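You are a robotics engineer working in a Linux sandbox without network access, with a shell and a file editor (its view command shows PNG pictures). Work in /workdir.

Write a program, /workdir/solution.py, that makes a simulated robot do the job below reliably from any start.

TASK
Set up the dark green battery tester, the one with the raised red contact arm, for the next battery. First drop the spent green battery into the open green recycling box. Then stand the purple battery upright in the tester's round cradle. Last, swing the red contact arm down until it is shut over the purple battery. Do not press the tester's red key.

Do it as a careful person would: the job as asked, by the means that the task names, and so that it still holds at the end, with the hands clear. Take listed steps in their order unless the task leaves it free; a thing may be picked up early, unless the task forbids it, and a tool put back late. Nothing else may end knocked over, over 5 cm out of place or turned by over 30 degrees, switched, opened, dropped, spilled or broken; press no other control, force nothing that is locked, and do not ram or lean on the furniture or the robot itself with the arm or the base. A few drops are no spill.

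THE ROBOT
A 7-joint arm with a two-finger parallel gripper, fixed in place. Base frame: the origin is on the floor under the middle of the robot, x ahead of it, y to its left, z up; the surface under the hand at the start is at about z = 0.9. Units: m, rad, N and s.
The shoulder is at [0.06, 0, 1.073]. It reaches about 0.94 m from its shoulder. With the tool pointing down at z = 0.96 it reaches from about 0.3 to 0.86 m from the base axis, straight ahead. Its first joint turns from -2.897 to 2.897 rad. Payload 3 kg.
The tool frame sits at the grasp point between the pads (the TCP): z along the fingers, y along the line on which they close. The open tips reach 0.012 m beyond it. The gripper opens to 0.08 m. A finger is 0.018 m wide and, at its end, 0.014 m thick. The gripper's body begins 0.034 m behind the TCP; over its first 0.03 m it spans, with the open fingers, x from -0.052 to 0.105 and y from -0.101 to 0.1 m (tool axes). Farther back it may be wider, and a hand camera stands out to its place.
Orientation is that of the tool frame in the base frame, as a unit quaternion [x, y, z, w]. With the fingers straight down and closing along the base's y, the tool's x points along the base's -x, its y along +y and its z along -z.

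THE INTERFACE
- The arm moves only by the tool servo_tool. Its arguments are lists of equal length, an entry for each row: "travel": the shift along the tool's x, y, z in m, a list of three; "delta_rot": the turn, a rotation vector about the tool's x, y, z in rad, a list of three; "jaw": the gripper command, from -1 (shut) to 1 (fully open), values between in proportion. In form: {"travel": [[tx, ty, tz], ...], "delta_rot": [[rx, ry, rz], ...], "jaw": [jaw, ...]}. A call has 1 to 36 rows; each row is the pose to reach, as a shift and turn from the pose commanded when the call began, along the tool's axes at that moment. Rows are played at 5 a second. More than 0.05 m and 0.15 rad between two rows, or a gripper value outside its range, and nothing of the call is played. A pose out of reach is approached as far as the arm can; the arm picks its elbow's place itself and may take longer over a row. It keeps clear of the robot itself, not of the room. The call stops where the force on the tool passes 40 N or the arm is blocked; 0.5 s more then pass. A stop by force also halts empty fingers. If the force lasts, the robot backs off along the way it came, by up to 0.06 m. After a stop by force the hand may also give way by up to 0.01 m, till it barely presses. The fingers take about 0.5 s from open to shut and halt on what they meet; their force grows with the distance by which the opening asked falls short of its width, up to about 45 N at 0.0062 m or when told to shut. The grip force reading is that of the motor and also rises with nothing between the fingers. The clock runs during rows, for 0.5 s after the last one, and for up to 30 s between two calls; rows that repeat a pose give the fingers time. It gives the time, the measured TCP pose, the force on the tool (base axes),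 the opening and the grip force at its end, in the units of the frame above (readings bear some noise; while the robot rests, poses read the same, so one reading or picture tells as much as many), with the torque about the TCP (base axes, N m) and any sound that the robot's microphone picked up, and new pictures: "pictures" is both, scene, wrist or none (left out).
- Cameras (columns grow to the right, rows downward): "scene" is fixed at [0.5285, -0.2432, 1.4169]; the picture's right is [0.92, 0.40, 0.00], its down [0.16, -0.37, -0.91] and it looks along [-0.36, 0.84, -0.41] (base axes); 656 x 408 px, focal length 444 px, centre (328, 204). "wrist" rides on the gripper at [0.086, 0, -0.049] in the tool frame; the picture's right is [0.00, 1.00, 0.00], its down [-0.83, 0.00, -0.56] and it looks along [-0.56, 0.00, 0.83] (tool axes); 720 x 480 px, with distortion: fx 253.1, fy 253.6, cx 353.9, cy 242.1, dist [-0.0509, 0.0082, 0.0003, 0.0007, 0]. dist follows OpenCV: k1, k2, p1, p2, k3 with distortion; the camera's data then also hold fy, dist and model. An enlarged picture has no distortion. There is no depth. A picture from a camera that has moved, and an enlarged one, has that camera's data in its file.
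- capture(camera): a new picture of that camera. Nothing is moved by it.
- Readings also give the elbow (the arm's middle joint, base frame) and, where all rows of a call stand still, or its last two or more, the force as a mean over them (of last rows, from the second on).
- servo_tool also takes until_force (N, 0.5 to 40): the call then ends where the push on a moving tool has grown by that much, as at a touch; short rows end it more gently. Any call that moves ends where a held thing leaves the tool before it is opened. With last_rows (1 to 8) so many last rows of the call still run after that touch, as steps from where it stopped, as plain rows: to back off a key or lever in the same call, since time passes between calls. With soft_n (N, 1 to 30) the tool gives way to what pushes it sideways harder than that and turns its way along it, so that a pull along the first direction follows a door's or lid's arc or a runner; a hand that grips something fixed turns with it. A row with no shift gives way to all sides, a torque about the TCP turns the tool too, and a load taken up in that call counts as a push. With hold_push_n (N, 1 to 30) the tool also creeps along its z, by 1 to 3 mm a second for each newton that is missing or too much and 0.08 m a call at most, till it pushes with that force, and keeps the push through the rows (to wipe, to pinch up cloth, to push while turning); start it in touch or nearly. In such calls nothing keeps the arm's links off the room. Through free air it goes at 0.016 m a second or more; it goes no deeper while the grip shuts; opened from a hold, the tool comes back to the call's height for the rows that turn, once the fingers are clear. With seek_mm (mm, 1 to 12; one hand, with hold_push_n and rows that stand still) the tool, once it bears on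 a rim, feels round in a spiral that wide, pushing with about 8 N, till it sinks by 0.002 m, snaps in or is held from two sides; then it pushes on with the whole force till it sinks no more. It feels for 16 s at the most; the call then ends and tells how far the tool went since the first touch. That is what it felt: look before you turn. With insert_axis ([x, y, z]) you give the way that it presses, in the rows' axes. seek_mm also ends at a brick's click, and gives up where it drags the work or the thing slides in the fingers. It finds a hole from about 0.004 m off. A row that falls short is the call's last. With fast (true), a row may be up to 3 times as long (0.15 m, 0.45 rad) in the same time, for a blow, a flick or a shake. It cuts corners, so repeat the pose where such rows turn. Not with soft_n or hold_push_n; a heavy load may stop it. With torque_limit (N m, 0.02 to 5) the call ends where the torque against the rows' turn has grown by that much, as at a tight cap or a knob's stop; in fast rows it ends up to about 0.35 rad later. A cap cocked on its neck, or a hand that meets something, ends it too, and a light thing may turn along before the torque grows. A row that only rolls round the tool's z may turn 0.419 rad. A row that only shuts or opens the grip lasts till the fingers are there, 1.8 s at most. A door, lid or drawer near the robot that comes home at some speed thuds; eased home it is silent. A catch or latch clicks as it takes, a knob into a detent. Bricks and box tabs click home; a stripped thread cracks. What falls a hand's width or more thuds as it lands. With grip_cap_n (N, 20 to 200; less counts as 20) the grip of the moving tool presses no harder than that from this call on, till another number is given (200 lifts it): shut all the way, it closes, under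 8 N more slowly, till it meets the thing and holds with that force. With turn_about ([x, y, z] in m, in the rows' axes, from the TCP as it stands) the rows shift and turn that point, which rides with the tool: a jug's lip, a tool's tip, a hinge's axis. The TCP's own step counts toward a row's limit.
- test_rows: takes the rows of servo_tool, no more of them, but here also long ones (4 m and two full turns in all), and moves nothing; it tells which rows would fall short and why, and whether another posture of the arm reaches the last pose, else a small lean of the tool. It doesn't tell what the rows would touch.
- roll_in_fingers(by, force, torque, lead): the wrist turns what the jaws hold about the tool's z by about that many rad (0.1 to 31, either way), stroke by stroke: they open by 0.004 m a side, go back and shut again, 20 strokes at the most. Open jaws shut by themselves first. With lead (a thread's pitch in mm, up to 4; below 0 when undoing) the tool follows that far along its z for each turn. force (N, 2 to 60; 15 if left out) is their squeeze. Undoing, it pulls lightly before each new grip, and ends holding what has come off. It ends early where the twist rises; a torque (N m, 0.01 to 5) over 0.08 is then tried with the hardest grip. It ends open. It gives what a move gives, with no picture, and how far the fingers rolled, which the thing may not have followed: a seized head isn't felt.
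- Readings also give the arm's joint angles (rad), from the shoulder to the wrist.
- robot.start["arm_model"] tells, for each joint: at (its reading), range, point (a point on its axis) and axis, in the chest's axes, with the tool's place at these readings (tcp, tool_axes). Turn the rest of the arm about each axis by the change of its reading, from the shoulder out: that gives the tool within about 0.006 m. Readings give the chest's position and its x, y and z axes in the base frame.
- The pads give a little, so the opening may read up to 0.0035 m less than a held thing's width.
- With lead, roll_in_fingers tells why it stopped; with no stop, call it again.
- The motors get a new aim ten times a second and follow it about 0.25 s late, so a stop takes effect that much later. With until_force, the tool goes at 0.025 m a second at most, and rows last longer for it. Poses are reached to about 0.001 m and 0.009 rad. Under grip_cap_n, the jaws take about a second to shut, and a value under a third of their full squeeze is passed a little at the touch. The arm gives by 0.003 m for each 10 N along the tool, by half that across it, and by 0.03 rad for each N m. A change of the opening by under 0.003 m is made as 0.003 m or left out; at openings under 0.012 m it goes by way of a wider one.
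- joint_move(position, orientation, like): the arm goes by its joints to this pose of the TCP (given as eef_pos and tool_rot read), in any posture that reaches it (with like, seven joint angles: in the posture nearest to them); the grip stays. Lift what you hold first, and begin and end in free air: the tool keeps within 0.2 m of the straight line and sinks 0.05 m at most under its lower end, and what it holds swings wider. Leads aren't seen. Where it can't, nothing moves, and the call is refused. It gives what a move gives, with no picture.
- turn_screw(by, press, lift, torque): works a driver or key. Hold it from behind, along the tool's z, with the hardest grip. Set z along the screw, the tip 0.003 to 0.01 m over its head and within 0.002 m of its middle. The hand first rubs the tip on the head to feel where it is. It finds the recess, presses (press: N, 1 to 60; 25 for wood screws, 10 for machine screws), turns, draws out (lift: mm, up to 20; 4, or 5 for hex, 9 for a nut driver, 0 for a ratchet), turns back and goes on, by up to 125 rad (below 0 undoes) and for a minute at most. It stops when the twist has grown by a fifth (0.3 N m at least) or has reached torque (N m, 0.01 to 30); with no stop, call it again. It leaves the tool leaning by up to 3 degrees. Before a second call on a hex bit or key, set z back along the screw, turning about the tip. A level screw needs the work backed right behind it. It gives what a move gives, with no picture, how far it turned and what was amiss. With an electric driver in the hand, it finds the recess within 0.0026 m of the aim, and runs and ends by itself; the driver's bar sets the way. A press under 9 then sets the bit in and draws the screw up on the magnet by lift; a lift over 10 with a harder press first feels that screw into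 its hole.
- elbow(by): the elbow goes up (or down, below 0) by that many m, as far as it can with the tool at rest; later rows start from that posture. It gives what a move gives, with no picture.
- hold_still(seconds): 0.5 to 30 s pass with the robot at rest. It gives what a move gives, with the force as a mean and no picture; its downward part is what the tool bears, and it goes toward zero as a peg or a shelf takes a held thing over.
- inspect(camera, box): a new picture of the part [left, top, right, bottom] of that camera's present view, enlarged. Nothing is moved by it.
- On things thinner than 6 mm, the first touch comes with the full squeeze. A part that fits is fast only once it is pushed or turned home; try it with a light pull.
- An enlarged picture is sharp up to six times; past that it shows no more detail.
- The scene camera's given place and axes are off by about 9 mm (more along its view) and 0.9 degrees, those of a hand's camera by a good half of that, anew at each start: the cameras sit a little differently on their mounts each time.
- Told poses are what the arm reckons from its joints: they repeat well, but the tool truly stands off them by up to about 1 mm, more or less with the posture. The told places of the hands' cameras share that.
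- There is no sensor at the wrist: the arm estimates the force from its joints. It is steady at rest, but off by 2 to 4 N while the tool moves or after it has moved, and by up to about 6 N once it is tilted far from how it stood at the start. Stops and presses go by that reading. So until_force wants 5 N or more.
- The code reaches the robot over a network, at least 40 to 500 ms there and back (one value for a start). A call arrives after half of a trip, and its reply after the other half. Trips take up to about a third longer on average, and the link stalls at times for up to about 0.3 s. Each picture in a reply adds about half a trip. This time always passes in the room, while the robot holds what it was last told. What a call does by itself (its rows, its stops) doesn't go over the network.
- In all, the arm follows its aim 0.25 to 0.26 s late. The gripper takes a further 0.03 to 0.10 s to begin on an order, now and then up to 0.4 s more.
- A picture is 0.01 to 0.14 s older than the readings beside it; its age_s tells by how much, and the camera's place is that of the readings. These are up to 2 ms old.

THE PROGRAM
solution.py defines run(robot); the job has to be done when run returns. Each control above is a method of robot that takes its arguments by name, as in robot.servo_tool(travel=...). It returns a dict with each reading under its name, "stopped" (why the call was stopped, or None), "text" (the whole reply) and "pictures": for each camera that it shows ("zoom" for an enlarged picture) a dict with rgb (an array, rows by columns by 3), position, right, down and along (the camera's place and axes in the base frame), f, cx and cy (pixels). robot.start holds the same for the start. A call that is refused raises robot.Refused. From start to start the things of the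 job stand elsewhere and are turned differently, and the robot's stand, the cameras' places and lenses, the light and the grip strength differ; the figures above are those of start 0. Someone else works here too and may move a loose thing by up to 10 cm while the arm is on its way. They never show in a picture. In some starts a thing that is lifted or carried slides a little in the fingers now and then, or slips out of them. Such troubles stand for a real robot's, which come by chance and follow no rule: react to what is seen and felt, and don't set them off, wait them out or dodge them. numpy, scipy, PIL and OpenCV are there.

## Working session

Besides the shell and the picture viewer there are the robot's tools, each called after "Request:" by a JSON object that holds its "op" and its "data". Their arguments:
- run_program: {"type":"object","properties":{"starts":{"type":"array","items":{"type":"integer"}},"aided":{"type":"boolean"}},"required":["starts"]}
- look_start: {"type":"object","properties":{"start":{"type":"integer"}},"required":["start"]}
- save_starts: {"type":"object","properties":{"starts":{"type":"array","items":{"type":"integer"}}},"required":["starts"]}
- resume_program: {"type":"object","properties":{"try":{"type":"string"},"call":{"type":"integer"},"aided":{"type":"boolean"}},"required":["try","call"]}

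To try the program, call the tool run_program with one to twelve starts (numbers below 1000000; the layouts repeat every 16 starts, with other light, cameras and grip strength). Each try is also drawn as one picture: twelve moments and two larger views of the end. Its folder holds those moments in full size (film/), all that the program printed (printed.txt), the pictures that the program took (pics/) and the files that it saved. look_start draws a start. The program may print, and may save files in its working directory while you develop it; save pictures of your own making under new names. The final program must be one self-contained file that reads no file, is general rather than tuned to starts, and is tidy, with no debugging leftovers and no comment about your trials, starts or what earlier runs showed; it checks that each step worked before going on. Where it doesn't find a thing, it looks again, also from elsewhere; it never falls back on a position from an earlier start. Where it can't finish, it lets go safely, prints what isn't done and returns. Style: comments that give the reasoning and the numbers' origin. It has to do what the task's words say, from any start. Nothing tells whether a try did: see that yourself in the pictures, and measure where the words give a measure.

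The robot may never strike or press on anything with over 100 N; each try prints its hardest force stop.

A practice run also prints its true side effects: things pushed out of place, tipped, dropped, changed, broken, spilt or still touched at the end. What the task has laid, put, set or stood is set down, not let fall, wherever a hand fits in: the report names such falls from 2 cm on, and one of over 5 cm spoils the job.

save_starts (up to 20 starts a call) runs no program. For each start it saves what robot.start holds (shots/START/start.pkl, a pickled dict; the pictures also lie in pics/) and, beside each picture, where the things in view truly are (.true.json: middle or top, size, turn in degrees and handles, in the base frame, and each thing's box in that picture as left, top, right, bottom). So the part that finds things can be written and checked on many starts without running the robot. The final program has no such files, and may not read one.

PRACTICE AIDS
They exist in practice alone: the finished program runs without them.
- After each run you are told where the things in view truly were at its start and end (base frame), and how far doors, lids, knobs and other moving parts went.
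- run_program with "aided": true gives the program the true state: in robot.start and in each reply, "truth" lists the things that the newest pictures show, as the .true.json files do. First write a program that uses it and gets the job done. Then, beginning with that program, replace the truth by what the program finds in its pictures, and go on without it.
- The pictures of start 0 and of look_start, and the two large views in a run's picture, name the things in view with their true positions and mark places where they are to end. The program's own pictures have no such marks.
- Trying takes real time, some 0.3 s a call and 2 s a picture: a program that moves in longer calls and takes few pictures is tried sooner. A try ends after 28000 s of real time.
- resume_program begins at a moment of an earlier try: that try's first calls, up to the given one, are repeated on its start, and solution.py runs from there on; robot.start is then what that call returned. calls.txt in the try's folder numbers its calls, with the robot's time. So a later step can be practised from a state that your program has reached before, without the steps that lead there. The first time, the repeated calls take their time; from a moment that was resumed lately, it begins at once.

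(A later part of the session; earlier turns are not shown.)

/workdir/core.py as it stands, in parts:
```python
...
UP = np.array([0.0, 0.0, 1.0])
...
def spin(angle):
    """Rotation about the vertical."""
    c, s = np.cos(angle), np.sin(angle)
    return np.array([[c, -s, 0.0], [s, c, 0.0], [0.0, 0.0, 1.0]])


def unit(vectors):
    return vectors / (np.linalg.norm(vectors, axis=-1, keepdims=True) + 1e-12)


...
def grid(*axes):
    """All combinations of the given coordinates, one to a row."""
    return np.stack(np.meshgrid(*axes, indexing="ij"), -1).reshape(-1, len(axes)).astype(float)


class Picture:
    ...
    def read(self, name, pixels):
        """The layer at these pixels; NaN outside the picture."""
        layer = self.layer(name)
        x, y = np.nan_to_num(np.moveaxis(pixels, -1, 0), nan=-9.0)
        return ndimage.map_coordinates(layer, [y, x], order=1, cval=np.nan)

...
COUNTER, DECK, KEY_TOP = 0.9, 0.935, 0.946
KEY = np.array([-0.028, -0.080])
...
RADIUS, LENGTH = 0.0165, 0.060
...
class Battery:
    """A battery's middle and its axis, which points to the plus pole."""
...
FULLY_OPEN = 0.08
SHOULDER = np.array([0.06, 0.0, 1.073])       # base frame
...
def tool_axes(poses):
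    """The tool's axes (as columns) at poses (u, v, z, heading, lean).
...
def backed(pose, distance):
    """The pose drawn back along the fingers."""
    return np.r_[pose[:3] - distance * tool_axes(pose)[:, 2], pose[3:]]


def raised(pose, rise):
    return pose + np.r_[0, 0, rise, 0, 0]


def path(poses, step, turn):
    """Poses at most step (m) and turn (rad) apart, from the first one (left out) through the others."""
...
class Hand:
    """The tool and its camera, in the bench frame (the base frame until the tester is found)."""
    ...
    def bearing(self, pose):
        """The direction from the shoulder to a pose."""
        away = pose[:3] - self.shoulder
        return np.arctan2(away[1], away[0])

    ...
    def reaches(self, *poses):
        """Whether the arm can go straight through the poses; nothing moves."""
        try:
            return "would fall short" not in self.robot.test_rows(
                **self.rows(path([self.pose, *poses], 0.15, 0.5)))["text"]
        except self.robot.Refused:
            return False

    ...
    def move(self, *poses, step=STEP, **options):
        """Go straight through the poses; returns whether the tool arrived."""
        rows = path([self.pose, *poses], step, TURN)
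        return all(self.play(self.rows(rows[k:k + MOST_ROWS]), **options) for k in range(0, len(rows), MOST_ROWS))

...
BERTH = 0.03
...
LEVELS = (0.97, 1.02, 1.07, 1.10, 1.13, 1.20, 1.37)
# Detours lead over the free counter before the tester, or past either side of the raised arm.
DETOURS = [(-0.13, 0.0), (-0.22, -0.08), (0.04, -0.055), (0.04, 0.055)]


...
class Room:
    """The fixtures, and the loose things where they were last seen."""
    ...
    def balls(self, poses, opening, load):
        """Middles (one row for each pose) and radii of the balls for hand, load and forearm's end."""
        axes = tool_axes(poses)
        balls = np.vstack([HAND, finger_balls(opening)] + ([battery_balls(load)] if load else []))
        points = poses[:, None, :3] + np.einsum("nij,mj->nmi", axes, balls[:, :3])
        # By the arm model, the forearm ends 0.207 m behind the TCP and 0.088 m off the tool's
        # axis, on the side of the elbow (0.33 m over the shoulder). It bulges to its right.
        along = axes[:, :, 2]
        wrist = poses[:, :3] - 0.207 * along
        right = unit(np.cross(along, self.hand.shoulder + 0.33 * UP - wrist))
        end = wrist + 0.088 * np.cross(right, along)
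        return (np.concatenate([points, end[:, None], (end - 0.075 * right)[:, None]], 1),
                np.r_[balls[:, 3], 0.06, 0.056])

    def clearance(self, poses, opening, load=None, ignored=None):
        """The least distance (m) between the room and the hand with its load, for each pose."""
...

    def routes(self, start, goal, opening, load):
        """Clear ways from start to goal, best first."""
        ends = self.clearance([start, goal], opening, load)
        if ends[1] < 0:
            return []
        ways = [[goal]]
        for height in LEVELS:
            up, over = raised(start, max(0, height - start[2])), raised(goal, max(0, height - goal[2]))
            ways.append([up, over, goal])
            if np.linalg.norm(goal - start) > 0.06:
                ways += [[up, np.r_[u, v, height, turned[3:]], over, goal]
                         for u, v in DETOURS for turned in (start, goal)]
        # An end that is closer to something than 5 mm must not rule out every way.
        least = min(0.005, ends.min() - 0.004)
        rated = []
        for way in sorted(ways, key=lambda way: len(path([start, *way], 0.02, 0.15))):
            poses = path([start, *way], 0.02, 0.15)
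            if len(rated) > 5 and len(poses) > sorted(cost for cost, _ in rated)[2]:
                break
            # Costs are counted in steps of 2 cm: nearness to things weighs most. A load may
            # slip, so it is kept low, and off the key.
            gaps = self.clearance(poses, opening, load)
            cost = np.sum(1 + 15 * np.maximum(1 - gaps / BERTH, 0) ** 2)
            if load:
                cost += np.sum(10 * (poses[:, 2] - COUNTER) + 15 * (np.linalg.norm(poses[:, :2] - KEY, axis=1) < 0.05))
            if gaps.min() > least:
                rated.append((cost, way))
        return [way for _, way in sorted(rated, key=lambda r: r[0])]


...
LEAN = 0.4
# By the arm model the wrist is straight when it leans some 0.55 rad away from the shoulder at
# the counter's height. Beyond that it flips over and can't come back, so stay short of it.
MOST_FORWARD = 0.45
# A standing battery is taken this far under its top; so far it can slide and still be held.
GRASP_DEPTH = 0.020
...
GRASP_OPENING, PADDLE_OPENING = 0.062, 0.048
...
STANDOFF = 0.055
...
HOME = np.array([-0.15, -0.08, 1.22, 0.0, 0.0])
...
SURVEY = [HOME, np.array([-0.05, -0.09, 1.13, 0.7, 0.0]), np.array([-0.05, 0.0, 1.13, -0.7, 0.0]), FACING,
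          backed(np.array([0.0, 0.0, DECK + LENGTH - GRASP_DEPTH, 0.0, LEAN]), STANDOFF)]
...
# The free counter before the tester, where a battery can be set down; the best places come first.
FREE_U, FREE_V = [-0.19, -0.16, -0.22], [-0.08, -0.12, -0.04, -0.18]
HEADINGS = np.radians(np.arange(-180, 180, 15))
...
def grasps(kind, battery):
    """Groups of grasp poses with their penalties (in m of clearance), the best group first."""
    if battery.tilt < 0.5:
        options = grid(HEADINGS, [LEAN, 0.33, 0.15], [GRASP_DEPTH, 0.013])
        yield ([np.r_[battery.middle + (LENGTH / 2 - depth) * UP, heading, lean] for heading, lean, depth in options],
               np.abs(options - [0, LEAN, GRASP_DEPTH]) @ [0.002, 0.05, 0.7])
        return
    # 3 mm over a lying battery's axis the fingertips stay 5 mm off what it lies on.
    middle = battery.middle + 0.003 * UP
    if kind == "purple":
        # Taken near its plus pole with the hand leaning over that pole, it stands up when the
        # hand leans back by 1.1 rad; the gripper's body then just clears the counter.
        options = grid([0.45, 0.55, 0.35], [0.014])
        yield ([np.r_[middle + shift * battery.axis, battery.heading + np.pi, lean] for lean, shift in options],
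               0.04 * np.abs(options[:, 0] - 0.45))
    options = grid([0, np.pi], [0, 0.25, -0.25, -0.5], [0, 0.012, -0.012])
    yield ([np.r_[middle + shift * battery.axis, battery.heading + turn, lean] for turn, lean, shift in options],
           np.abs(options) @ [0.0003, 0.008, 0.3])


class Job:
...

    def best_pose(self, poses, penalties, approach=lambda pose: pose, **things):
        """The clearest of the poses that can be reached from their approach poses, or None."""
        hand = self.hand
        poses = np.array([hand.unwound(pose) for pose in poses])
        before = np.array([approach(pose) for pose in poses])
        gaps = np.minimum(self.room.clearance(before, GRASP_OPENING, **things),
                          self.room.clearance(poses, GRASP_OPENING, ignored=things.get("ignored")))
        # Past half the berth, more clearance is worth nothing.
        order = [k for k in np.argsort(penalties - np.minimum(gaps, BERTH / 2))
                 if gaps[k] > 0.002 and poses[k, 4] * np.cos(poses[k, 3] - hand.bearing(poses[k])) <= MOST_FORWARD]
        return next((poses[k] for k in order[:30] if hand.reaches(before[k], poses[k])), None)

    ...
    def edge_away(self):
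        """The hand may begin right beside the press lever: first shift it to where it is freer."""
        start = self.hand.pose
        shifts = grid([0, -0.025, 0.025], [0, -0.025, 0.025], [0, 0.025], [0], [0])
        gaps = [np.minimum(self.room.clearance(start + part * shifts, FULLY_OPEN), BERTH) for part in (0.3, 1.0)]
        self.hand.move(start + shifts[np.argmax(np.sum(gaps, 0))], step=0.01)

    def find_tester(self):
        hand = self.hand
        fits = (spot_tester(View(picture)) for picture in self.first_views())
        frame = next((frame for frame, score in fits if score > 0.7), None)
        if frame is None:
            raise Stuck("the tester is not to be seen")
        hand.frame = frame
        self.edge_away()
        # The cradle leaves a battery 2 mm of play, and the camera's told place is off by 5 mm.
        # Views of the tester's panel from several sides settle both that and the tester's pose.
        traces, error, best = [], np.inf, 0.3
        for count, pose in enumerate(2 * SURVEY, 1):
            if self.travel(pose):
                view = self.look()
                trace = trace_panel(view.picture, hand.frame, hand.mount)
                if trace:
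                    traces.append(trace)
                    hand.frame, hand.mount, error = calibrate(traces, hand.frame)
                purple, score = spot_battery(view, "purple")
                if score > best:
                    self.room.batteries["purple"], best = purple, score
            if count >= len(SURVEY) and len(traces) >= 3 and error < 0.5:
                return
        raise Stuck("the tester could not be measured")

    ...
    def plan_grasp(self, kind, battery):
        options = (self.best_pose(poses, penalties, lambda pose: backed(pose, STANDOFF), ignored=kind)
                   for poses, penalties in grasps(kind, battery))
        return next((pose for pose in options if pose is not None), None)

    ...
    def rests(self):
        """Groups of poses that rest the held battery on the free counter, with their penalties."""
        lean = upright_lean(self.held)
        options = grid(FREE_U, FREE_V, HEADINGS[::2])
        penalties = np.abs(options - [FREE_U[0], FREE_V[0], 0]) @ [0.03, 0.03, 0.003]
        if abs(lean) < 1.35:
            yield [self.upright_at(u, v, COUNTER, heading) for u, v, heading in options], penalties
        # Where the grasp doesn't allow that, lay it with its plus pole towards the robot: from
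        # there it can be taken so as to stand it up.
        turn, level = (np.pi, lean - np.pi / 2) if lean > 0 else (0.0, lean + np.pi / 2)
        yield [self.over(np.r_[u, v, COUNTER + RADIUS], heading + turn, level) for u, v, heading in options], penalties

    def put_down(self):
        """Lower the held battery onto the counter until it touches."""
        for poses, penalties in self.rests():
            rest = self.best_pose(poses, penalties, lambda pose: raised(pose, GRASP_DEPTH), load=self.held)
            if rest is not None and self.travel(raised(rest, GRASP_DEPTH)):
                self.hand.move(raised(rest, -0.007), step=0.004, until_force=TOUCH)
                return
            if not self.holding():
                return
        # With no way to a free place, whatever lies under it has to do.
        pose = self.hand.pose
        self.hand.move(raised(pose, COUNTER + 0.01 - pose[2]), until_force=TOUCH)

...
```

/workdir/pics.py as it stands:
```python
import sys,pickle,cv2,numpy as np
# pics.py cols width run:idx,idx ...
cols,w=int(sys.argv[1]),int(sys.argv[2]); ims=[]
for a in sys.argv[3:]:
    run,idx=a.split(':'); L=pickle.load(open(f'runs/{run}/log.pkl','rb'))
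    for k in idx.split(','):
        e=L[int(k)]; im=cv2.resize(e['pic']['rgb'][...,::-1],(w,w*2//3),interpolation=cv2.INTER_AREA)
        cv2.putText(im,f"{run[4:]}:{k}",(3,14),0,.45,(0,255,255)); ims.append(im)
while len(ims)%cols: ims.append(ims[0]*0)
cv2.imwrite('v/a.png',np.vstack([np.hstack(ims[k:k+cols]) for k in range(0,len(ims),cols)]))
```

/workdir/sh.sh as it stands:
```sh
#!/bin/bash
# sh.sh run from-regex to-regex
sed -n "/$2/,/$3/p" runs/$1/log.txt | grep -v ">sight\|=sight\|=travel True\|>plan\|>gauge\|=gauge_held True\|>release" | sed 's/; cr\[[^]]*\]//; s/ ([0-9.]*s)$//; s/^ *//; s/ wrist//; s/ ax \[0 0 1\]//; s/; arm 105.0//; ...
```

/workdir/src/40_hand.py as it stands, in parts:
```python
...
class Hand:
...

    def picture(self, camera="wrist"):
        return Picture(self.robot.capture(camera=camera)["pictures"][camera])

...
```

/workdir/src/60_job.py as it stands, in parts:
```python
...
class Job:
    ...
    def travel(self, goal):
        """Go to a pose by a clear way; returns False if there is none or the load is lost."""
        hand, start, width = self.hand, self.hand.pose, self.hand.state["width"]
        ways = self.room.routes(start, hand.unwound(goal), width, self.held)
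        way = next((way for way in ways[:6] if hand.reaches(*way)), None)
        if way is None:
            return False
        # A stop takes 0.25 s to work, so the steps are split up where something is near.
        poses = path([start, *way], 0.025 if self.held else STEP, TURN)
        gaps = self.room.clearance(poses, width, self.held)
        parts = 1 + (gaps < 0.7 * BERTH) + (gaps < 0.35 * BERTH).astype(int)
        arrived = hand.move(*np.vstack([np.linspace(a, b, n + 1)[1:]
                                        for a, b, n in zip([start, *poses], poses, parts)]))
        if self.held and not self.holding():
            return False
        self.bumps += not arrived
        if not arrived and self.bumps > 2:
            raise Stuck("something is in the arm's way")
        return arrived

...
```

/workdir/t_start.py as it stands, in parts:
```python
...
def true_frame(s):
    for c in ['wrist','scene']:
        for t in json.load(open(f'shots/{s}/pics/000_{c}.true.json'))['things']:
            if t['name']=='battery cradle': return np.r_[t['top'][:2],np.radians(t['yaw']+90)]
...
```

```bash
cd /workdir && cat > post.py <<'E'
import sys,re,glob,pickle,numpy as np
from core import *
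for run in sorted(glob.glob(f'runs/{sys.argv[1]}_start*'),key=lambda r:int(r.split('start')[1])):
    L=pickle.load(open(run+'/log.pkl','rb'))
    if not L: continue
    f=L[-1]['frame']; S=spin(-f[2])@(SHOULDER-np.r_[f[:2],0]); out=[]; last=None
    for l in open(run+'/log.txt'):
        m=re.search(r'#(\d+) servo.* t \S+ \[(.*?)\].* q \[(.*?)\]',l)
        if m:
            p=np.array(m[2].split(),float); q=np.array(m[3].split(),float)
            w=p[:3]-.207*tool_axes(p)[:,2]; rw=np.linalg.norm((w-S)[:2])
            key=round(rw,2)
            if rw<float(sys.argv[2]) and key!=last: out.append('%.2f:%s%s'%(rw,q[1:6],'SHORT' if 'out of reach' in l else ''))
            last=key
    print(run[5:],' '.join(out[:14]))
E
python3 post.py 013 .36; ./sh.sh 013_start0 '>drop_into' '=drop_into' 200 | head -20;  ./sh.sh 013_start0 '>load_purple' '=seat ' 200 | head -30;  ./sh.sh 013_start8 '>load_purple' '=seat ' 200 | head -30
python3 - <<'E'
import re,os
a=[]
for s in (0,4,7,8,9,12):
    L=open(f'/workdir/runs/013_start{s}/log.txt').read().split('\n')
    k=[i for i,l in enumerate(L) if '=box_contents' in l][0]
    l=[l for l in L[:k] if 'PIC' in l][-1]; print(l.strip()[:130]); a.append(f"013_start{s}:"+re.search(r'PIC (\d+)',l)[1])
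os.system('cd /workdir; python3 pics.py 3 480 '+' '.join(a))
E
```

```text
013_start0 0.30:[-0.5 -0.1  3.  -0.5  0.4] 0.28:[-0.7 -0.1  3.  -0.5  0.6] 0.30:[-0.4  0.   3.  -0.6  0.2] 0.26:[-0.8 -0.4  3.  -0.9  0.8] 0.27:[-1.1 -0.9  3.  -0.9  1.1] 0.28:[-0.9 -1.   3.  -1.   0.9] 0.34:[-0.5 -0.7  2.8 -0.7  0.7] 0.33:[-0.7 -0.7  2.8 -0.6  0.8] 0.28:[-0.7 -0.5  3.  -0.9  0.6] 0.30:[-0.4 -0.6  2.9 -1.1  0.4]
013_start4 0.34:[-1.1 -0.8  2.6 -0.6  1.4] 0.29:[-1.5 -1.2  2.9 -0.8  1.4] 0.30:[-1.4 -1.2  2.9 -0.8  1.4] 0.29:[-1.4 -1.3  3.  -1.   1.2] 0.30:[-1.5 -1.1  2.8 -0.7  1.4] 0.29:[-1.4 -1.2  2.9 -0.8  1.4] 0.27:[-1.2 -1.2  3.  -0.9  0.9] 0.26:[-1.4 -1.1  3.  -0.8  1.2] 0.27:[-1.3 -1.3  3.  -1.   1. ]SHORT 0.26:[-1.4 -1.1  3.  -0.8  1.2] 0.27:[-1.3 -1.3  3.  -1.   1. ]SHORT 0.26:[-1.4 -1.1  3.  -0.8  1.2] 0.27:[-1.3 -1.3  3.  -1.   1. ]SHORT 0.26:[-1.4 -1.1  3.  -0.8  1.2]
013_start7 0.27:[-1.   0.9  3.   0.6  0.7] 0.29:[-1.   0.9  3.   0.5  0.8] 0.30:[-0.8  1.1  3.   0.6  0.6]
013_start8 0.26:[-0.8 -0.6  3.  -1.   0.7] 0.27:[-0.5 -0.6  3.  -1.2  0.4]
013_start9 0.28:[-0.9 -0.5  3.  -0.   0.8] 0.26:[-1.3 -1.1  3.  -0.8  1. ] 0.25:[-1.5 -1.   3.  -0.8  1.2] 0.28:[-1.4 -1.2  2.9 -0.9  1.2] 0.29:[-1.2 -1.3  3.  -1.   0.9] 0.28:[-1.2 -1.   3.  -0.7  1. ] 0.29:[-1.  -1.2  3.  -0.8  0.8] 0.28:[-1.1 -1.1  3.  -0.7  0.9] 0.26:[-1.3 -1.1  3.  -0.9  1. ] 0.25:[-1.5 -1.   3.  -0.8  1.2] 0.28:[-1.4 -1.2  2.9 -0.9  1.2] 0.29:[-1.  -1.2  3.  -0.7  0.7] 0.28:[-1.  -1.2  3.  -0.7  0.7] 0.29:[-1.  -1.2  3.  -0.7  0.7]
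013_start12 
013_start13 0.26:[-0.8 -0.3  3.  -0.8  0.9] 0.27:[-0.7 -0.6  3.  -1.1  0.7]
>drop_into_box
>hover_over_box
>travel [0.1478 0.0022 1.104 -0.2618 0.25]
=travel False
=hover_over_box False
=drop_into_box False
>drop_into_box
>hover_over_box
>travel [0.1476 0.0022 1.105 -0.2618 0.25]
#44 r35 t 50.7 [0.1477 0.0019 1.106 -0.2635 0.2526] F [0.6 -0.3 -2.4] w 0.0328 g 44.3 q [1.3 0.4 -0.2 1.5 -0.1 1 0.6]  
#45 PIC 9 ery[0.1453 0.0028 1.096] t8; box[0.1368 0.0042 0.965] t0; ery[-0.1972 -0.2529 0.93] t0
=spot_box ([0.1462 0.005 1.683], 0.7536)
=hover_over_box True
#46 r1 t 52.1 [0.1481 0.0017 1.096 -0.2642 0.25] F [0.9 -0.9 -1.9] w 0.0328 g 44.8 q [1.3 0.4 -0.2 1.5 -0.1 1 0.7]  
#47 r1 t 53.1 [0.148 0.0018 1.096 -0.2642 0.25] F [0.8 -1 -0.5] w 0.0617 g 0 q [1.3 0.4 -0.2 1.5 -0.1 1 0.6]  heard: thud
#48 r1 t 54 [0.1478 0.002 1.107 -0.2626 0.2505] F [-0.4 -0.2 -0.5] w 0.0617 g 0.1 q [1.3 0.4 -0.2 1.5 -0.1 1 0.6]  
=drop_into_box True
>load_purple
>pick purple B([-0.1963 -0.2519 0.93])
#53 r1 t 57.7 [0.1662 0.0349 1.1 -0.2651 0.3024] F [0.8 -0 -0.5] w 0.0617 g 0 q [1.3 0.5 -0.2 1.4 -0.1 1 0.7]  
#54 test row 4, 5 (row 4: the arm would meet the robot's body; short by 0.022 m and 0.017 rad; another posture 
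#55 test row 4, 5 (row 4: the arm would meet the robot's body; short by 0.015 m and 0.0 rad; no clear posture r
#56 test row 5 (row 5: the arm would meet the robot's body; short by 0.053 m and 0.0 rad; another posture of th
#57 test row 4, 5 (row 4: the arm would meet the robot's body; short by 0.018 m and 0.017 rad; another posture 
=plan_grasp [-0.1963 -0.2519 0.94 -0.7854 0.4]
>travel [-0.2114 -0.2367 0.9907 -0.7854 0.4]
#60 r20 t 63.9 [-0.2117 -0.2379 0.9904 -0.7825 0.3968] F [1.4 1 -0.7] w 0.0617 g 0 q [1.2 -0.8 -0.4 3 -0.9 0.8 1.5]  
#61 PIC 11 ery[0.1185 0.0367 0.921] t90; box[0.1333 0.0049 0.965] t0; ery[-0.2241 -0.2981 0.93] t0
=seated_score 0
=spot_battery (B([-0.225 -0.2955 0.93]), 0.9078)
#62 test row 1, 2, 3 (row 1: the arm would meet the robot's body; short by 0.02 m and 0.244 rad; another postur
#63 test row 1, 2, 3 (row 1: the arm would meet the robot's body; short by 0.016 m and 0.14 rad; another postur
#64 test row 1, 2, 3, 4 (row 1: the arm would meet the robot's body; short by 0.012 m and 0.175 rad; another po
#65 test row 1, 2 (row 1: the arm would meet the robot's body; short by 0.037 m and 0.157 rad; another posture 
#66 test row 1, 2, 3, 4 (row 1: the arm would meet the robot's body; short by 0.014 m and 0.227 rad; another po
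#67 test row 1, 2, 3 (row 1: the arm would meet the robot's body; short by 0.016 m and 0.192 rad; another postu
#68 test row 1, 2, 3 (row 1: the arm would meet the robot's body; short by 0.01 m and 0.087 rad; another postur
#69 test row 1, 2, 3, 4 (row 1: the arm would meet the robot's body; short by 0.008 m and 0.122 rad; another po
#70 test row 1, 2, 3, 4 (row 1: the arm would meet the robot's body; short by 0.011 m and 0.192 rad; another po
#71 test row 1, 2 (row 1: the arm would meet the robot's body; short by 0.028 m and 0.122 rad; another posture 
#72 test row 1, 2, 3 (row 1: the arm would meet the robot's body; short by 0.019 m and 0.227 rad; another postu
#73 test row 1, 2, 3 (row 1: the arm would meet the robot's body; short by 0.015 m and 0.122 rad; another postu
#74 test row 1, 2, 3, 4 (row 1: the arm would meet the robot's body; short by 0.012 m and 0.175 rad; another po
#75 test row 1, 2, 3, 4 (row 1: the arm would meet the robot's body; short by 0.014 m and 0.227 rad; another po
#76 test row 1, 2 (row 1: the arm would meet the robot's body; short by 0.036 m and 0.157 rad; another posture 
#77 test row 1, 2 (row 1: the arm would meet the robot's body; short by 0.022 m and 0.0 rad; another posture of
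#78 test row 1, 2, 3 (row 1: the arm would meet the robot's body; short by 0.015 m and 0.175 rad; another postu
>load_purple
>pick purple B([-0.1785 -0.1821 0.93])
#38 r1 t 49.8 [0.1708 0.0567 1.075 0.0028 0.2032] F [1.5 -0.9 1.2] w 0.0619 g 0 q [1 0.6 0.2 1.3 -0.2 1.1 0.5]  
=plan_grasp [-0.1785 -0.1821 0.94 -0 0.4]
>travel [-0.1999 -0.1821 0.9907 -0 0.4]
=travel False
=pick False
>let_go
#40 r1 t 52.2 [0.1708 0.0567 1.075 0.0028 0.2032] F [1.4 -1 1.1] w 0.0619 g 0.1 q [1 0.6 0.2 1.3 -0.2 1.1 0.5]  
#41 r4 t 53.9 [0.1601 0.0565 1.129 0.0028 0.2032] F [0.4 0.4 0.7] w 0.0619 g 0 q [1 0.5 0.2 1.3 -0.2 1.2 0.5]  
>find purple
#42 PIC 10 ery[0.1234 0.0502 0.921] t90; box[0.1439 0.0268 0.965] t0; ery[-0.1792 -0.1845 0.93] t0
=spot_box ([0.1444 0.0246 1.698], 0.9762)
=seated_score 0
=spot_battery (None, 0)
>travel [0.148 0.0565 1.228 0.0028 0.2032]
=travel False
>travel [-0.18 0 1.12 -0.9 0.2]
#44 r12 t 59.1 [-0.1799 -0.0003 1.12 -0.8982 0.1987] F [1.4 -0.1 0.3] w 0.0619 g 0.1 q [1.1 -0.5 0.3 2.4 -0.1 1.2 1.5]  
#45 PIC 11 ery[0.1234 0.0502 0.921] t90; box[0.1439 0.0268 0.965] t0; ery[-0.1792 -0.1845 0.93] t0
=spot_box ([0.1515 0.0265 1.743], 0.8678)
=seated_score 0
=spot_battery (B([-0.1809 -0.1821 0.93]), 0.795)
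=find B([-0.1809 -0.1821 0.93])
>pick purple B([-0.1809 -0.1821 0.93])
#46 r1 t 61.2 [-0.1802 -0.0007 1.121 -0.8961 0.1965] F [1.3 -0.1 0.5] w 0.0619 g 0.2 q [1.1 -0.5 0.3 2.4 -0.1 1.2 1.5]  
#47 test row 3 (row 3: the arm would meet the robot's body; short by 0.046 m and 0.0 rad; another posture of th
=plan_grasp [-0.1809 -0.1821 0.94 -0.2618 0.4]
>travel [-0.2016 -0.1765 0.9907 -0.2618 0.4]
#50 r7 t 65.1 [-0.2014 -0.1763 0.9902 -0.2584 0.3992] F [2 -0.7 0.8] w 0.0619 g 0.1 q [1.4 -0.8 -0.6 3 -1 0.7 1.1]  
#52 PIC 10 wrist ery[0.1185 0.0367 0.921] t90; box[0.1333 0.0049 0.965] t0; ery[-0.1972 -0.2529 0.93] t0; cr[-0.0004 0.0001]; arm 
#36 PIC 8 wrist ery[0.1333 -0.1633 0.938] t34; box[0.1538 -0.1641 0.965] t0; ery[-0.2627 -0.312 0.93] t0; cr[0.0011 -0]; arm 105.0
#37 PIC 9 wrist ery[0.1083 -0.1864 0.92] t90; box[0.138 -0.168 0.965] t0; ery[-0.2128 -0.1412 0.93] t0; cr[-0.0007 0.0003]; arm 10
#37 PIC 9 wrist ery[0.1234 0.0502 0.921] t90; box[0.1439 0.0268 0.965] t0; ery[-0.1792 -0.1845 0.93] t0; cr[0.0004 0.0007]; arm 10
#48 PIC 10 wrist ery[0.1145 -0.1496 0.92] t90; box[0.1449 -0.1334 0.965] t0; ery[-0.2944 -0.3769 0.93] t0; cr[0.0008 -0.0003]; arm
#36 PIC 8 wrist ery[0.1117 -0.1816 0.921] t90; box[0.1407 -0.1655 0.965] t0; ery[-0.1058 -0.0819 0.93] t0; cr[-0.0001 -0.0009]; ar
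```

View /workdir/v/a.png

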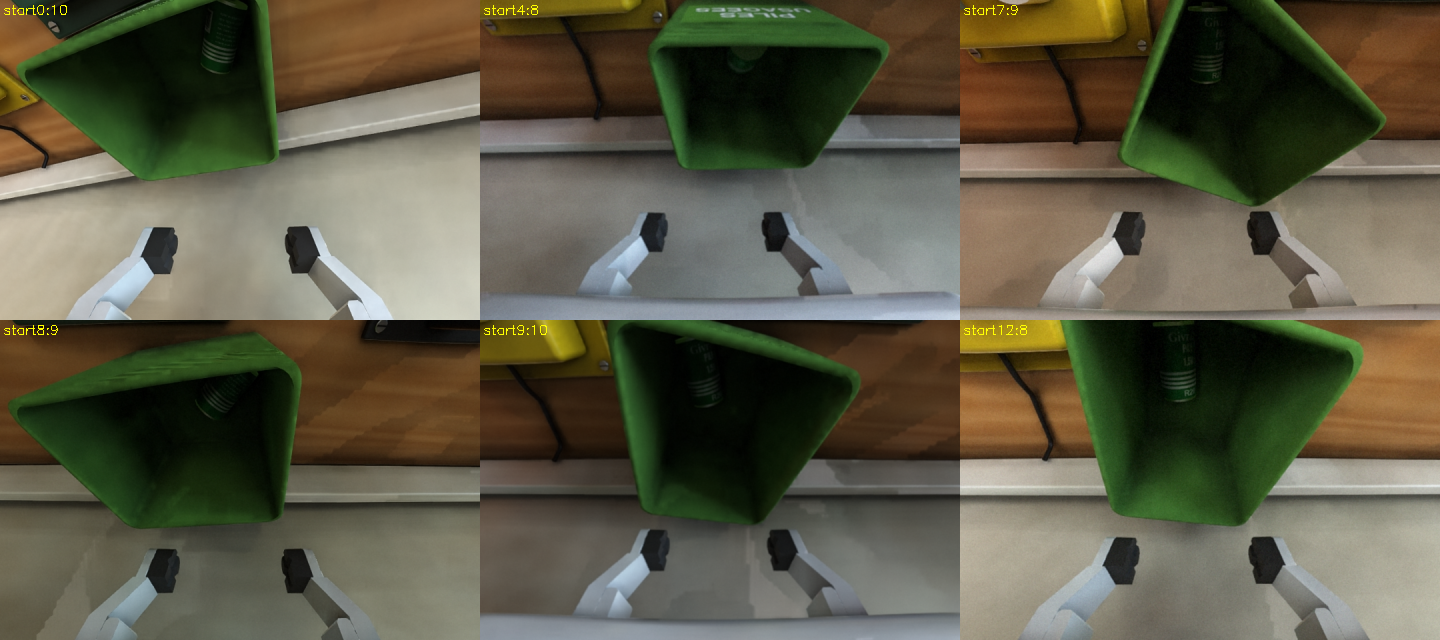

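```bash
cd /workdir && python3 - <<'E'
s=open('/workdir/src/50_room.py').read()
s=s[:s.index('    def routes(self')]+'''    def strain(self, poses):
        """How awkward each pose is for the arm, as a distance (m) that it would rather be away.

        By the arm model the elbow is folded to its stop with the wrist 0.30 m from the shoulder's
        axis, and the wrist is straight, and flips over, at a lean of 0.55 rad away from it.
        """
        along = tool_axes(poses)[:, :, 2]
        away = (poses[:, :3] - WRIST * along - self.hand.shoulder) * [1, 1, 0]
        forward = np.sum(along * unit(away), 1)
        return np.maximum(0.35 - np.linalg.norm(away, axis=1), 0) + np.maximum(forward - np.sin(0.45), 0)

    def rate(self, way, opening, load, ends):
        """The cost of a way, in steps of 2 cm, and its least clearance away from its ends."""
        poses = path(way, 0.02, 0.15)
        gaps = self.clearance(poses, opening, load)
        cost = np.sum(1 + 15 * np.maximum(1 - gaps / BERTH, 0) ** 2 + 100 * self.strain(poses))
        if load:
            # A load may slip, so it is kept low, and off the key.
            cost += np.sum(10 * (poses[:, 2] - COUNTER) + 15 * (np.linalg.norm(poses[:, :2] - KEY, axis=1) < 0.05))
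        # The ends are as they are: from them the clearance need only grow by 3 mm a step.
        steps = 0.003 * np.arange(len(poses))
        excused = gaps > np.minimum(ends[0] + steps, ends[1] + steps[::-1]) - 0.004
        return cost + BLOCKED * np.sum(~excused & (gaps < 0.005)), gaps[~excused].min(initial=1.0)

    def routes(self, start, goal, opening, load):
        """Clear ways from start to goal, best first."""
        ends = self.clearance([start, goal], opening, load)
        if ends[1] < 0:
            return []
        ways = [[start, goal]]
        for height in LEVELS * int(np.linalg.norm(goal - start) > 0.03):
            up, over = raised(start, max(0, height - start[2])), raised(goal, max(0, height - goal[2]))
            ways.append([start, up, over, goal])
            ways += [[start, up, np.r_[u, v, height, turned[3:]], over, goal]
                     for u, v in DETOURS for turned in (start, goal)]
        rated = sorted(((*self.rate(way, opening, load, ends), way) for way in ways), key=lambda r: r[0])
        # Where even the best is tight, bend the first few by trial and error.
        random = np.random.default_rng(0)
        for cost, gap, way in rated[:3]:
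            if rated[0][1] > BERTH / 2 or (rated[0][0] < BLOCKED and cost > 1.3 * rated[0][0]):
                break
            way = np.vstack([start, path(way, 0.1, 1.0)])
            for _ in range(250 * (len(way) > 2)):
                bent, first = way.copy(), random.integers(1, len(way) - 1)
                bent[first:-1][:random.integers(1, 4)] += random.normal(0, [0.015, 0.015, 0.012, 0.15, 0.06])
                rating = self.rate(bent, opening, load, ends)
                if rating[0] < cost:
                    (cost, gap), way = rating, bent
            rated = sorted([*rated, (cost, gap, way)], key=lambda r: r[0])
        return [way[1:] for cost, _, way in rated if cost < BLOCKED]
'''
s=s.replace('''# Detours lead over the free counter before the tester, or past either side of the raised arm.
DETOURS = [(-0.13, 0.0), (-0.22, -0.08), (0.04, -0.055), (0.04, 0.055)]
''','''# Detours lead over the free counter, past either side of the raised arm, or round the press lever.
DETOURS = [(-0.13, 0.0), (0.04, -0.055), (0.04, 0.055), (-0.31, 0.30)]
# A cost that no clear way reaches.
BLOCKED = 10000
# By the arm model the forearm ends this far behind the TCP, and this far off the tool's axis.
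WRIST, WRIST_OFFSET = 0.207, 0.088
''')
s=s.replace('''        # By the arm model, the forearm ends 0.207 m behind the TCP and 0.088 m off the tool's
        # axis, on the side of the elbow (0.33 m over the shoulder). It bulges to its right.
''','''        # The forearm ends on the side of the elbow (0.33 m over the shoulder), and bulges to its right.
''').replace('0.207 * along','WRIST * along').replace('0.088 * np.cross','WRIST_OFFSET * np.cross')
open('/workdir/src/50_room.py','w').write(s)

s=open('/workdir/src/60_job.py').read()
s=s[:s.index("# By the arm model the wrist is straight")]+s[s.index("# A standing battery is taken"):]
s=s.replace('''        order = [k for k in np.argsort(penalties - np.minimum(gaps, BERTH / 2))
                 if gaps[k] > 0.002 and poses[k, 4] * np.cos(poses[k, 3] - hand.bearing(poses[k])) <= MOST_FORWARD]
''','''        strains = np.maximum(self.room.strain(before), self.room.strain(poses))
        order = [k for k in np.argsort(penalties + 0.5 * strains - np.minimum(gaps, BERTH / 2))
                 if gaps[k] > 0.002 and strains[k] < most_strain]
''').replace("approach=lambda pose: pose, **things):","approach=lambda pose: pose, most_strain=0.06, **things):")
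s=s.replace('''        options = (self.best_pose(poses, penalties, lambda pose: backed(pose, STANDOFF), ignored=kind)
                   for poses, penalties in grasps(kind, battery))
''','''        # Only a battery close to the robot justifies a cramped arm.
        options = (self.best_pose(poses, penalties, lambda pose: backed(pose, STANDOFF), strain, ignored=kind)
                   for strain in (0.05, 0.14) for poses, penalties in grasps(kind, battery))
''')
s=s.replace("[LEAN, 0.33, 0.15], [GRASP_DEPTH, 0.013]","[LEAN, 0.33, 0.5, 0.15], [GRASP_DEPTH, 0.013]")
old=s[s.index("        start = self.hand.pose\n        shifts"):s.index("    def find_tester")]
s=s.replace(old,'''        start = self.hand.pose
        shifts = 0.06 * unit(grid([0, -1, 1], [0, -1, 1], [0], [0], [0]))
        gaps = [self.room.clearance(start + part * shifts, FULLY_OPEN) for part in (0.25, 0.5, 0.75, 1.0)]
        self.hand.move(start + shifts[np.argmax(np.minimum(gaps, BERTH).sum(0))], step=0.01)

''')
old=s[s.index("        # Where the grasp doesn't allow that"):s.index("    def put_down")]
s=s.replace(old,'''        # Where the grasp doesn't allow that, lay it so that it can be taken for standing up.
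        for k, (u, v, heading) in enumerate(options):
            lying = Battery([u, v, COUNTER + RADIUS], -spin(heading)[:, 0])
            grasp = np.array(next(grasps("purple", lying))[0][:1])
            penalties[k] += self.room.strain(grasp)[0] + max(0.005 - self.room.clearance(grasp, GRASP_OPENING)[0], 0) * 9
        turn, level = (np.pi, lean - np.pi / 2) if lean > 0 else (0.0, lean + np.pi / 2)
        yield [self.over(np.r_[u, v, COUNTER + RADIUS], heading + turn, level) for u, v, heading in options], penalties

''')
s=s.replace("FREE_U, FREE_V = [-0.19, -0.16, -0.22]","FREE_U, FREE_V = [-0.17, -0.145, -0.20]")
open('/workdir/src/60_job.py','w').write(s)
E
./build.sh dev
cat > t_route.py <<'E'
import pickle,types,time
from core import *
from t_start import true_frame
def mk(s):
    d=pickle.load(open(f'shots/{s}/start.pkl','rb'))
    h=Hand(types.SimpleNamespace(start=d)); h.frame=true_frame(s); return h,Room(h)
def show(r,a,b,op,load):
    t=time.time(); w=r.routes(np.array(a),np.array(b),op,load); t=time.time()-t
    print('%.1fs'%t,len(w),'ends',np.round(r.clearance([a,b],op,load),3))
    if w:
        P=path([np.array(a),*w[0]],.02,.15); print(np.round(w[0],2).tolist()); print(np.round(1000*r.clearance(P,op,load)).astype(int).tolist())
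if __name__=='__main__':
    h,r=mk(0); r.box=np.array([.146,.005,1.6])
    ax=tool_axes(np.array([0,0,0,0,.4])); load=Battery(-.03*UP@ax,UP@ax)
    show(r,[0,0,1.02,0,.4],[0.1478,0.0022,1.104,-0.2618,0.25],.033,load)
    h,r=mk(8); r.box=np.array([.1444,.0246,1.698])
    show(r,[0.1708,0.0567,1.075,0.0028,0.2032],[-0.1999,-0.1821,0.9907,0,0.4],.062,None)
    h,r=mk(42); 
    start=h.pose; shifts = 0.06 * unit(grid([0, -1, 1], [0, -1, 1], [0], [0], [0]))
    gaps = [r.clearance(start + part * shifts, FULLY_OPEN) for part in (0.25, 0.5, 0.75, 1.0)]
    k=np.argmax(np.minimum(gaps, BERTH).sum(0)); print(shifts[k],np.round(np.array(gaps)[:,k],3))
    show(r,start+shifts[k],HOME,.08,None)
    h,r=mk(1); r.box=np.array([.155,-.155,1.57])
    show(r,[0,0,1.02,0,.4],[0.155,-.155,1.104,0,0.25],.033,load)
    show(r,HOME,SURVEY[1],.08,None)
E
python3 t_route.py
cp core.py solution.py; cat >> solution.py <<'E'
def run(robot):
    job=Job(robot); h=job.hand; h.frame=np.array([.303,.501,np.pi/4]); h.opening=0
    goal=np.array([-0.1155,0,0.9703,0,0.3989])
    print(h.reaches(goal), robot.start['elbow'], robot.start['joint angles'])
    for k in range(2):
        h.state=robot.elbow(by=0.3); print(h.state['text'][-200:], h.state['elbow'], h.state['joint angles'], h.pose)
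        print(h.reaches(goal), h.reaches(h.pose+[.06,0,0,0,0],goal), h.reaches(h.pose+[0.05,0,0,0,-.4],goal), h.reaches(h.pose+[0,0,0,0,-.7],h.pose+[0.1,.2,0,0,-.7],goal))
E
cat devtail.py >> solution.py
```

```text
2.5s 1 ends [0.005 0.012]
[[-0.02, 0.02, 1.07, -0.33, 0.47], [-0.0, 0.04, 1.12, -0.31, 0.44], [0.04, 0.05, 1.14, -0.56, 0.31], [0.09, 0.05, 1.15, -0.63, 0.47], [0.11, 0.04, 1.13, -0.67, 0.35], [0.15, 0.0, 1.1, -0.26, 0.25]]
[21, 26, 34, 37, 34, 32, 27, 26, 30, 26, 24, 27, 26, 26, 28, 20, 12]
4.2s 1 ends [0.02  0.064]
[[0.15, 0.04, 1.1, -0.09, 0.23], [0.1, 0.01, 1.1, 0.0, 0.24], [-0.01, -0.01, 1.07, -0.12, 0.49], [-0.06, -0.07, 1.04, -0.25, 0.35], [-0.09, -0.09, 1.04, -0.16, 0.19], [-0.13, -0.14, 1.05, -0.23, 0.11], [-0.15, -0.18, 1.0, -0.19, 0.03], [-0.2, -0.18, 0.99, 0.0, 0.4]]
[19, 23, 19, 24, 20, 21, 12, 14, 18, 25, 33, 46, 50, 52, 54, 54, 69, 85, 89, 87, 83, 79, 65, 52, 42, 29, 39, 51, 64]
[0.   0.06 0.   0.   0.  ] [-0.015 -0.     0.015  0.03 ]
3.1s 6 ends [0.03  0.134]
[[-0.1, 0.36, 1.29, -1.87, 0.05], [-0.11, 0.36, 1.34, -1.83, 0.02], [-0.12, 0.33, 1.34, -1.78, 0.01], [-0.19, 0.28, 1.35, -1.26, -0.13], [-0.23, 0.24, 1.37, -1.17, -0.15], [-0.22, 0.17, 1.36, -0.72, -0.24], [-0.22, 0.14, 1.38, -0.77, -0.16], [-0.18, 0.1, 1.36, -0.4, -0.12], [-0.17, 0.02, 1.36, -0.33, -0.04], [-0.15, -0.03, 1.34, -0.21, -0.05], [-0.16, -0.06, 1.29, -0.06, 0.01], [-0.15, -0.08, 1.22, 0.0, 0.0]]
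[38, 46, 53, 61, 69, 60, 50, 54, 59, 60, 56, 49, 42, 37, 37, 41, 49, 45, 43, 45, 51, 63, 77, 76, 78, 77, 86, 98, 110, 119, 117, 116, 115, 130, 140, 149, 145, 141, 137, 134]
0.9s 11 ends [0.005 0.012]
[[0.0, 0.0, 1.13, 0.0, 0.4], [0.04, -0.06, 1.13, 0.0, 0.4], [0.16, -0.16, 1.13, 0.0, 0.25], [0.16, -0.16, 1.1, 0.0, 0.25]]
[18, 18, 23, 25, 26, 32, 24, 21, 21, 28, 35, 45, 39, 30, 22, 26, 38, 24, 25, 12]
0.5s 37 ends [0.134 0.07 ]
[[-0.05, -0.09, 1.13, 0.7, 0.0]]
[122, 111, 99, 87, 78, 72, 70]
```

Request:
{"op": "resume_program", "data": {"try": "013_start9", "call": 79, "aided": true}}

```text
start 9: the program ran to its end; ended at 83 s after 11 calls; force stops 0; side effects: cell is still touched; picture: runs/014_start9/film.png
truly, at the start (base frame, m): battery middle [0.303, 0.501, 0.965], turned -135.0 degrees; battery recycling box middle [0.501, 0.511, 0.965], turned -146.0 degrees; battery middle [0.361, 0.026, 0.93], turned -26.0 degrees; battery cradle top [0.303, 0.501, 0.935], turned -45.0 degrees; battery tester contact arm middle [0.342, 0.54, 1.052], turned to 105.0 degrees (shut 0.0, open 105.0); light bulb middle [0.416, 0.246, 0.956], turned -135.0 degrees; light bulb middle [0.472, 0.19, 0.956], turned -135.0 degrees; light bulb middle [0.529, 0.133, 0.956], turned -135.0 degrees; bulb test key middle [0.585, 0.239, 0.957], slid to -0.0 (shut 0.0, open 0.003); battery test key middle [0.339, 0.424, 0.942], slid to -0.0 (shut 0.0, open 0.003)
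truly, at the end (base frame, m): battery recycling box middle [0.499, 0.509, 0.965], turned -146.0 degrees; battery middle [0.361, 0.027, 0.955], turned -26.0 degrees; battery cradle top [0.303, 0.501, 0.935], turned -45.0 degrees; battery tester contact arm middle [0.342, 0.54, 1.052], turned to 105.0 degrees (shut 0.0, open 105.0); paint tin middle [0.543, -0.051, 0.956], turned -45.0 degrees; light bulb middle [0.472, 0.19, 0.956], turned -135.0 degrees; light bulb middle [0.529, 0.133, 0.956], turned -135.0 degrees; light bulb middle [0.416, 0.246, 0.956], turned -135.0 degrees; paint tin middle [0.628, 0.034, 0.956], turned -45.0 degrees; bulb test key middle [0.585, 0.239, 0.957], slid to -0.0 (shut 0.0, open 0.003); battery test key middle [0.339, 0.424, 0.942], slid to -0.0 (shut 0.0, open 0.003); soap bar middle [0.093, 0.371, 0.913], turned -45.0 degrees; refill bottle middle [0.497, 0.168, 0.59], turned -48.0 degrees
truly, parts that move: battery tester contact arm turns from 0 (shut) to 105 (open) degrees: 105 at the start, 105 to 105 on the way, 105 at the end; bulb test key slides from 0 (shut) to 3 (open) mm: -0 at the start, -0 to -0 on the way, -0 at the end; battery test key slides from 0 (shut) to 3 (open) mm: -0 at the start, -0 to -0 on the way, -0 at the end; soap press lever turns from 0 (shut) to 55 (open) degrees: -0 at the start, -0 to -0 on the way, -0 at the end
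False [-0.0789, -0.2649, 1.204] [0.826, -1.234, -1.218, 2.972, -0.883, 0.993, -0.768]
733, -1.168]
elbow: [-0.082, -0.161, 1.3189]
out of reach, approached as far as the arm can: row 1
chest position: [0.0, -0.0001, 1.073]
chest axes: [[1.0, 0.0, 0.0], [0.0, 1.0, 0.0], [0.0, 0.0, 1.0]] [-0.082, -0.161, 1.3189] [0.557, -0.869, -0.843, 3.028, -0.321, 0.733, -1.168] [-0.29507566 -0.37710005  0.9648      0.52255681  0.40031075]
False True True True
733, -1.166]
elbow: [-0.082, -0.161, 1.3189]
out of reach, approached as far as the arm can: row 1
chest position: [0.0, -0.0001, 1.073]
chest axes: [[1.0, 0.0, 0.0], [0.0, 1.0, 0.0], [0.0, 0.0, 1.0]] [-0.082, -0.161, 1.3189] [0.557, -0.869, -0.845, 3.028, -0.323, 0.733, -1.166] [-0.29500495 -0.37717076  0.965       0.52498964  0.39919242]
False True True True
```

```bash
cd /workdir && python3 - <<'E'
s=open('/workdir/src/50_room.py').read()
s=s.replace('''        cost = np.sum(1 + 15 * np.maximum(1 - gaps / BERTH, 0) ** 2 + 100 * self.strain(poses))
''','''        # Nearness to things weighs most. High up the arm may meet the mast of its own stand.
        cost = np.sum(1 + 15 * np.maximum(1 - gaps / BERTH, 0) ** 2 + 100 * self.strain(poses)
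                      + 40 * np.maximum(poses[:, 2] - 1.27, 0))
''').replace("(-0.31, 0.30)]","(-0.31, 0.34)]")
open('/workdir/src/50_room.py','w').write(s)
s=open('/workdir/src/60_job.py').read()
old=s[s.index("        way = next((way for way in ways[:6]"):s.index("        # A stop takes 0.25")]
s=s.replace(old,'''        way = next((way for way in ways[:8] if hand.reaches(*way)), None)
        if way is None and ways:
            # Near its base the arm lets the elbow sink to one side, where it blocks itself.
            hand.raise_elbow()
            way = next((way for way in ways[:16] if hand.reaches(*way)), None)
        if way is None:
            return False
''')
open('/workdir/src/60_job.py','w').write(s)
s=open('/workdir/src/40_hand.py').read()
s=s.replace('''    def picture(self''','''    def raise_elbow(self):
        """As high as it will go; the tool stays where it is."""
        self.state = self.robot.elbow(by=0.3)

    def picture(self''')
open('/workdir/src/40_hand.py','w').write(s)
E
./build.sh dev; python3 - <<'E'
from t_route import *
h,r=mk(42)
a=h.pose+[0,.06,0,0,0]
for w in r.routes(a,HOME,.08,None):
    P=path([a,*w],.02,.15); print(len(P),np.round(w,2).tolist(), np.round(r.clearance(P,.08).min(),3))
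E
```

```text
37 [[-0.11, 0.35, 1.22, -1.57, 0.05], [-0.14, 0.34, 1.22, -1.36, 0.11], [-0.22, 0.31, 1.2, -0.62, 0.2], [-0.3, 0.3, 1.19, -0.04, 0.11], [-0.26, 0.27, 1.19, 0.12, -0.08], [-0.26, 0.2, 1.2, 0.05, 0.02], [-0.21, 0.11, 1.21, 0.38, 0.08], [-0.17, 0.01, 1.21, 0.22, 0.12], [-0.15, -0.07, 1.21, -0.03, -0.08], [-0.15, -0.08, 1.22, 0.0, 0.0]] 0.027
37 [[-0.07, 0.34, 1.22, -1.57, 0.0], [-0.31, 0.34, 1.2, 0.0, 0.0], [-0.15, -0.08, 1.22, 0.0, 0.0], [-0.15, -0.08, 1.22, 0.0, 0.0]] 0.011
38 [[-0.07, 0.34, 1.37, -1.57, 0.0], [-0.15, -0.08, 1.37, 0.0, 0.0], [-0.15, -0.08, 1.22, 0.0, 0.0]] 0.006
45 [[-0.07, 0.34, 1.37, -1.57, 0.0], [-0.13, 0.0, 1.37, -1.57, 0.0], [-0.15, -0.08, 1.37, 0.0, 0.0], [-0.15, -0.08, 1.22, 0.0, 0.0]] 0.006
51 [[-0.07, 0.34, 1.37, -1.57, 0.0], [-0.31, 0.34, 1.37, -1.57, 0.0], [-0.15, -0.08, 1.37, 0.0, 0.0], [-0.15, -0.08, 1.22, 0.0, 0.0]] 0.006
51 [[-0.07, 0.34, 1.37, -1.57, 0.0], [-0.31, 0.34, 1.37, 0.0, 0.0], [-0.15, -0.08, 1.37, 0.0, 0.0], [-0.15, -0.08, 1.22, 0.0, 0.0]] 0.006
```

Request:
{"op": "save_starts", "data": {"starts": [58,74,90,106,122,138,154,170,186,202,218,234,250,266,282,298,314,330,346,362]}}

```text
shots/58: start.pkl, pics/000_scene.true.json, pics/000_wrist.true.json
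shots/74: start.pkl, pics/000_scene.true.json, pics/000_wrist.true.json
shots/90: start.pkl, pics/000_scene.true.json, pics/000_wrist.true.json
shots/106: start.pkl, pics/000_scene.true.json, pics/000_wrist.true.json
shots/122: start.pkl, pics/000_scene.true.json, pics/000_wrist.true.json
shots/138: start.pkl, pics/000_scene.true.json, pics/000_wrist.true.json
shots/154: start.pkl, pics/000_scene.true.json, pics/000_wrist.true.json
shots/170: start.pkl, pics/000_scene.true.json, pics/000_wrist.true.json
shots/186: start.pkl, pics/000_scene.true.json, pics/000_wrist.true.json
shots/202: start.pkl, pics/000_scene.true.json, pics/000_wrist.true.json
shots/218: start.pkl, pics/000_scene.true.json, pics/000_wrist.true.json
shots/234: start.pkl, pics/000_scene.true.json, pics/000_wrist.true.json
shots/250: start.pkl, pics/000_scene.true.json, pics/000_wrist.true.json
shots/266: start.pkl, pics/000_scene.true.json, pics/000_wrist.true.json
shots/282: start.pkl, pics/000_scene.true.json, pics/000_wrist.true.json
shots/298: start.pkl, pics/000_scene.true.json, pics/000_wrist.true.json
shots/314: start.pkl, pics/000_scene.true.json, pics/000_wrist.true.json
shots/330: start.pkl, pics/000_scene.true.json, pics/000_wrist.true.json
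shots/346: start.pkl, pics/000_scene.true.json, pics/000_wrist.true.json
shots/362: start.pkl, pics/000_scene.true.json, pics/000_wrist.true.json
```

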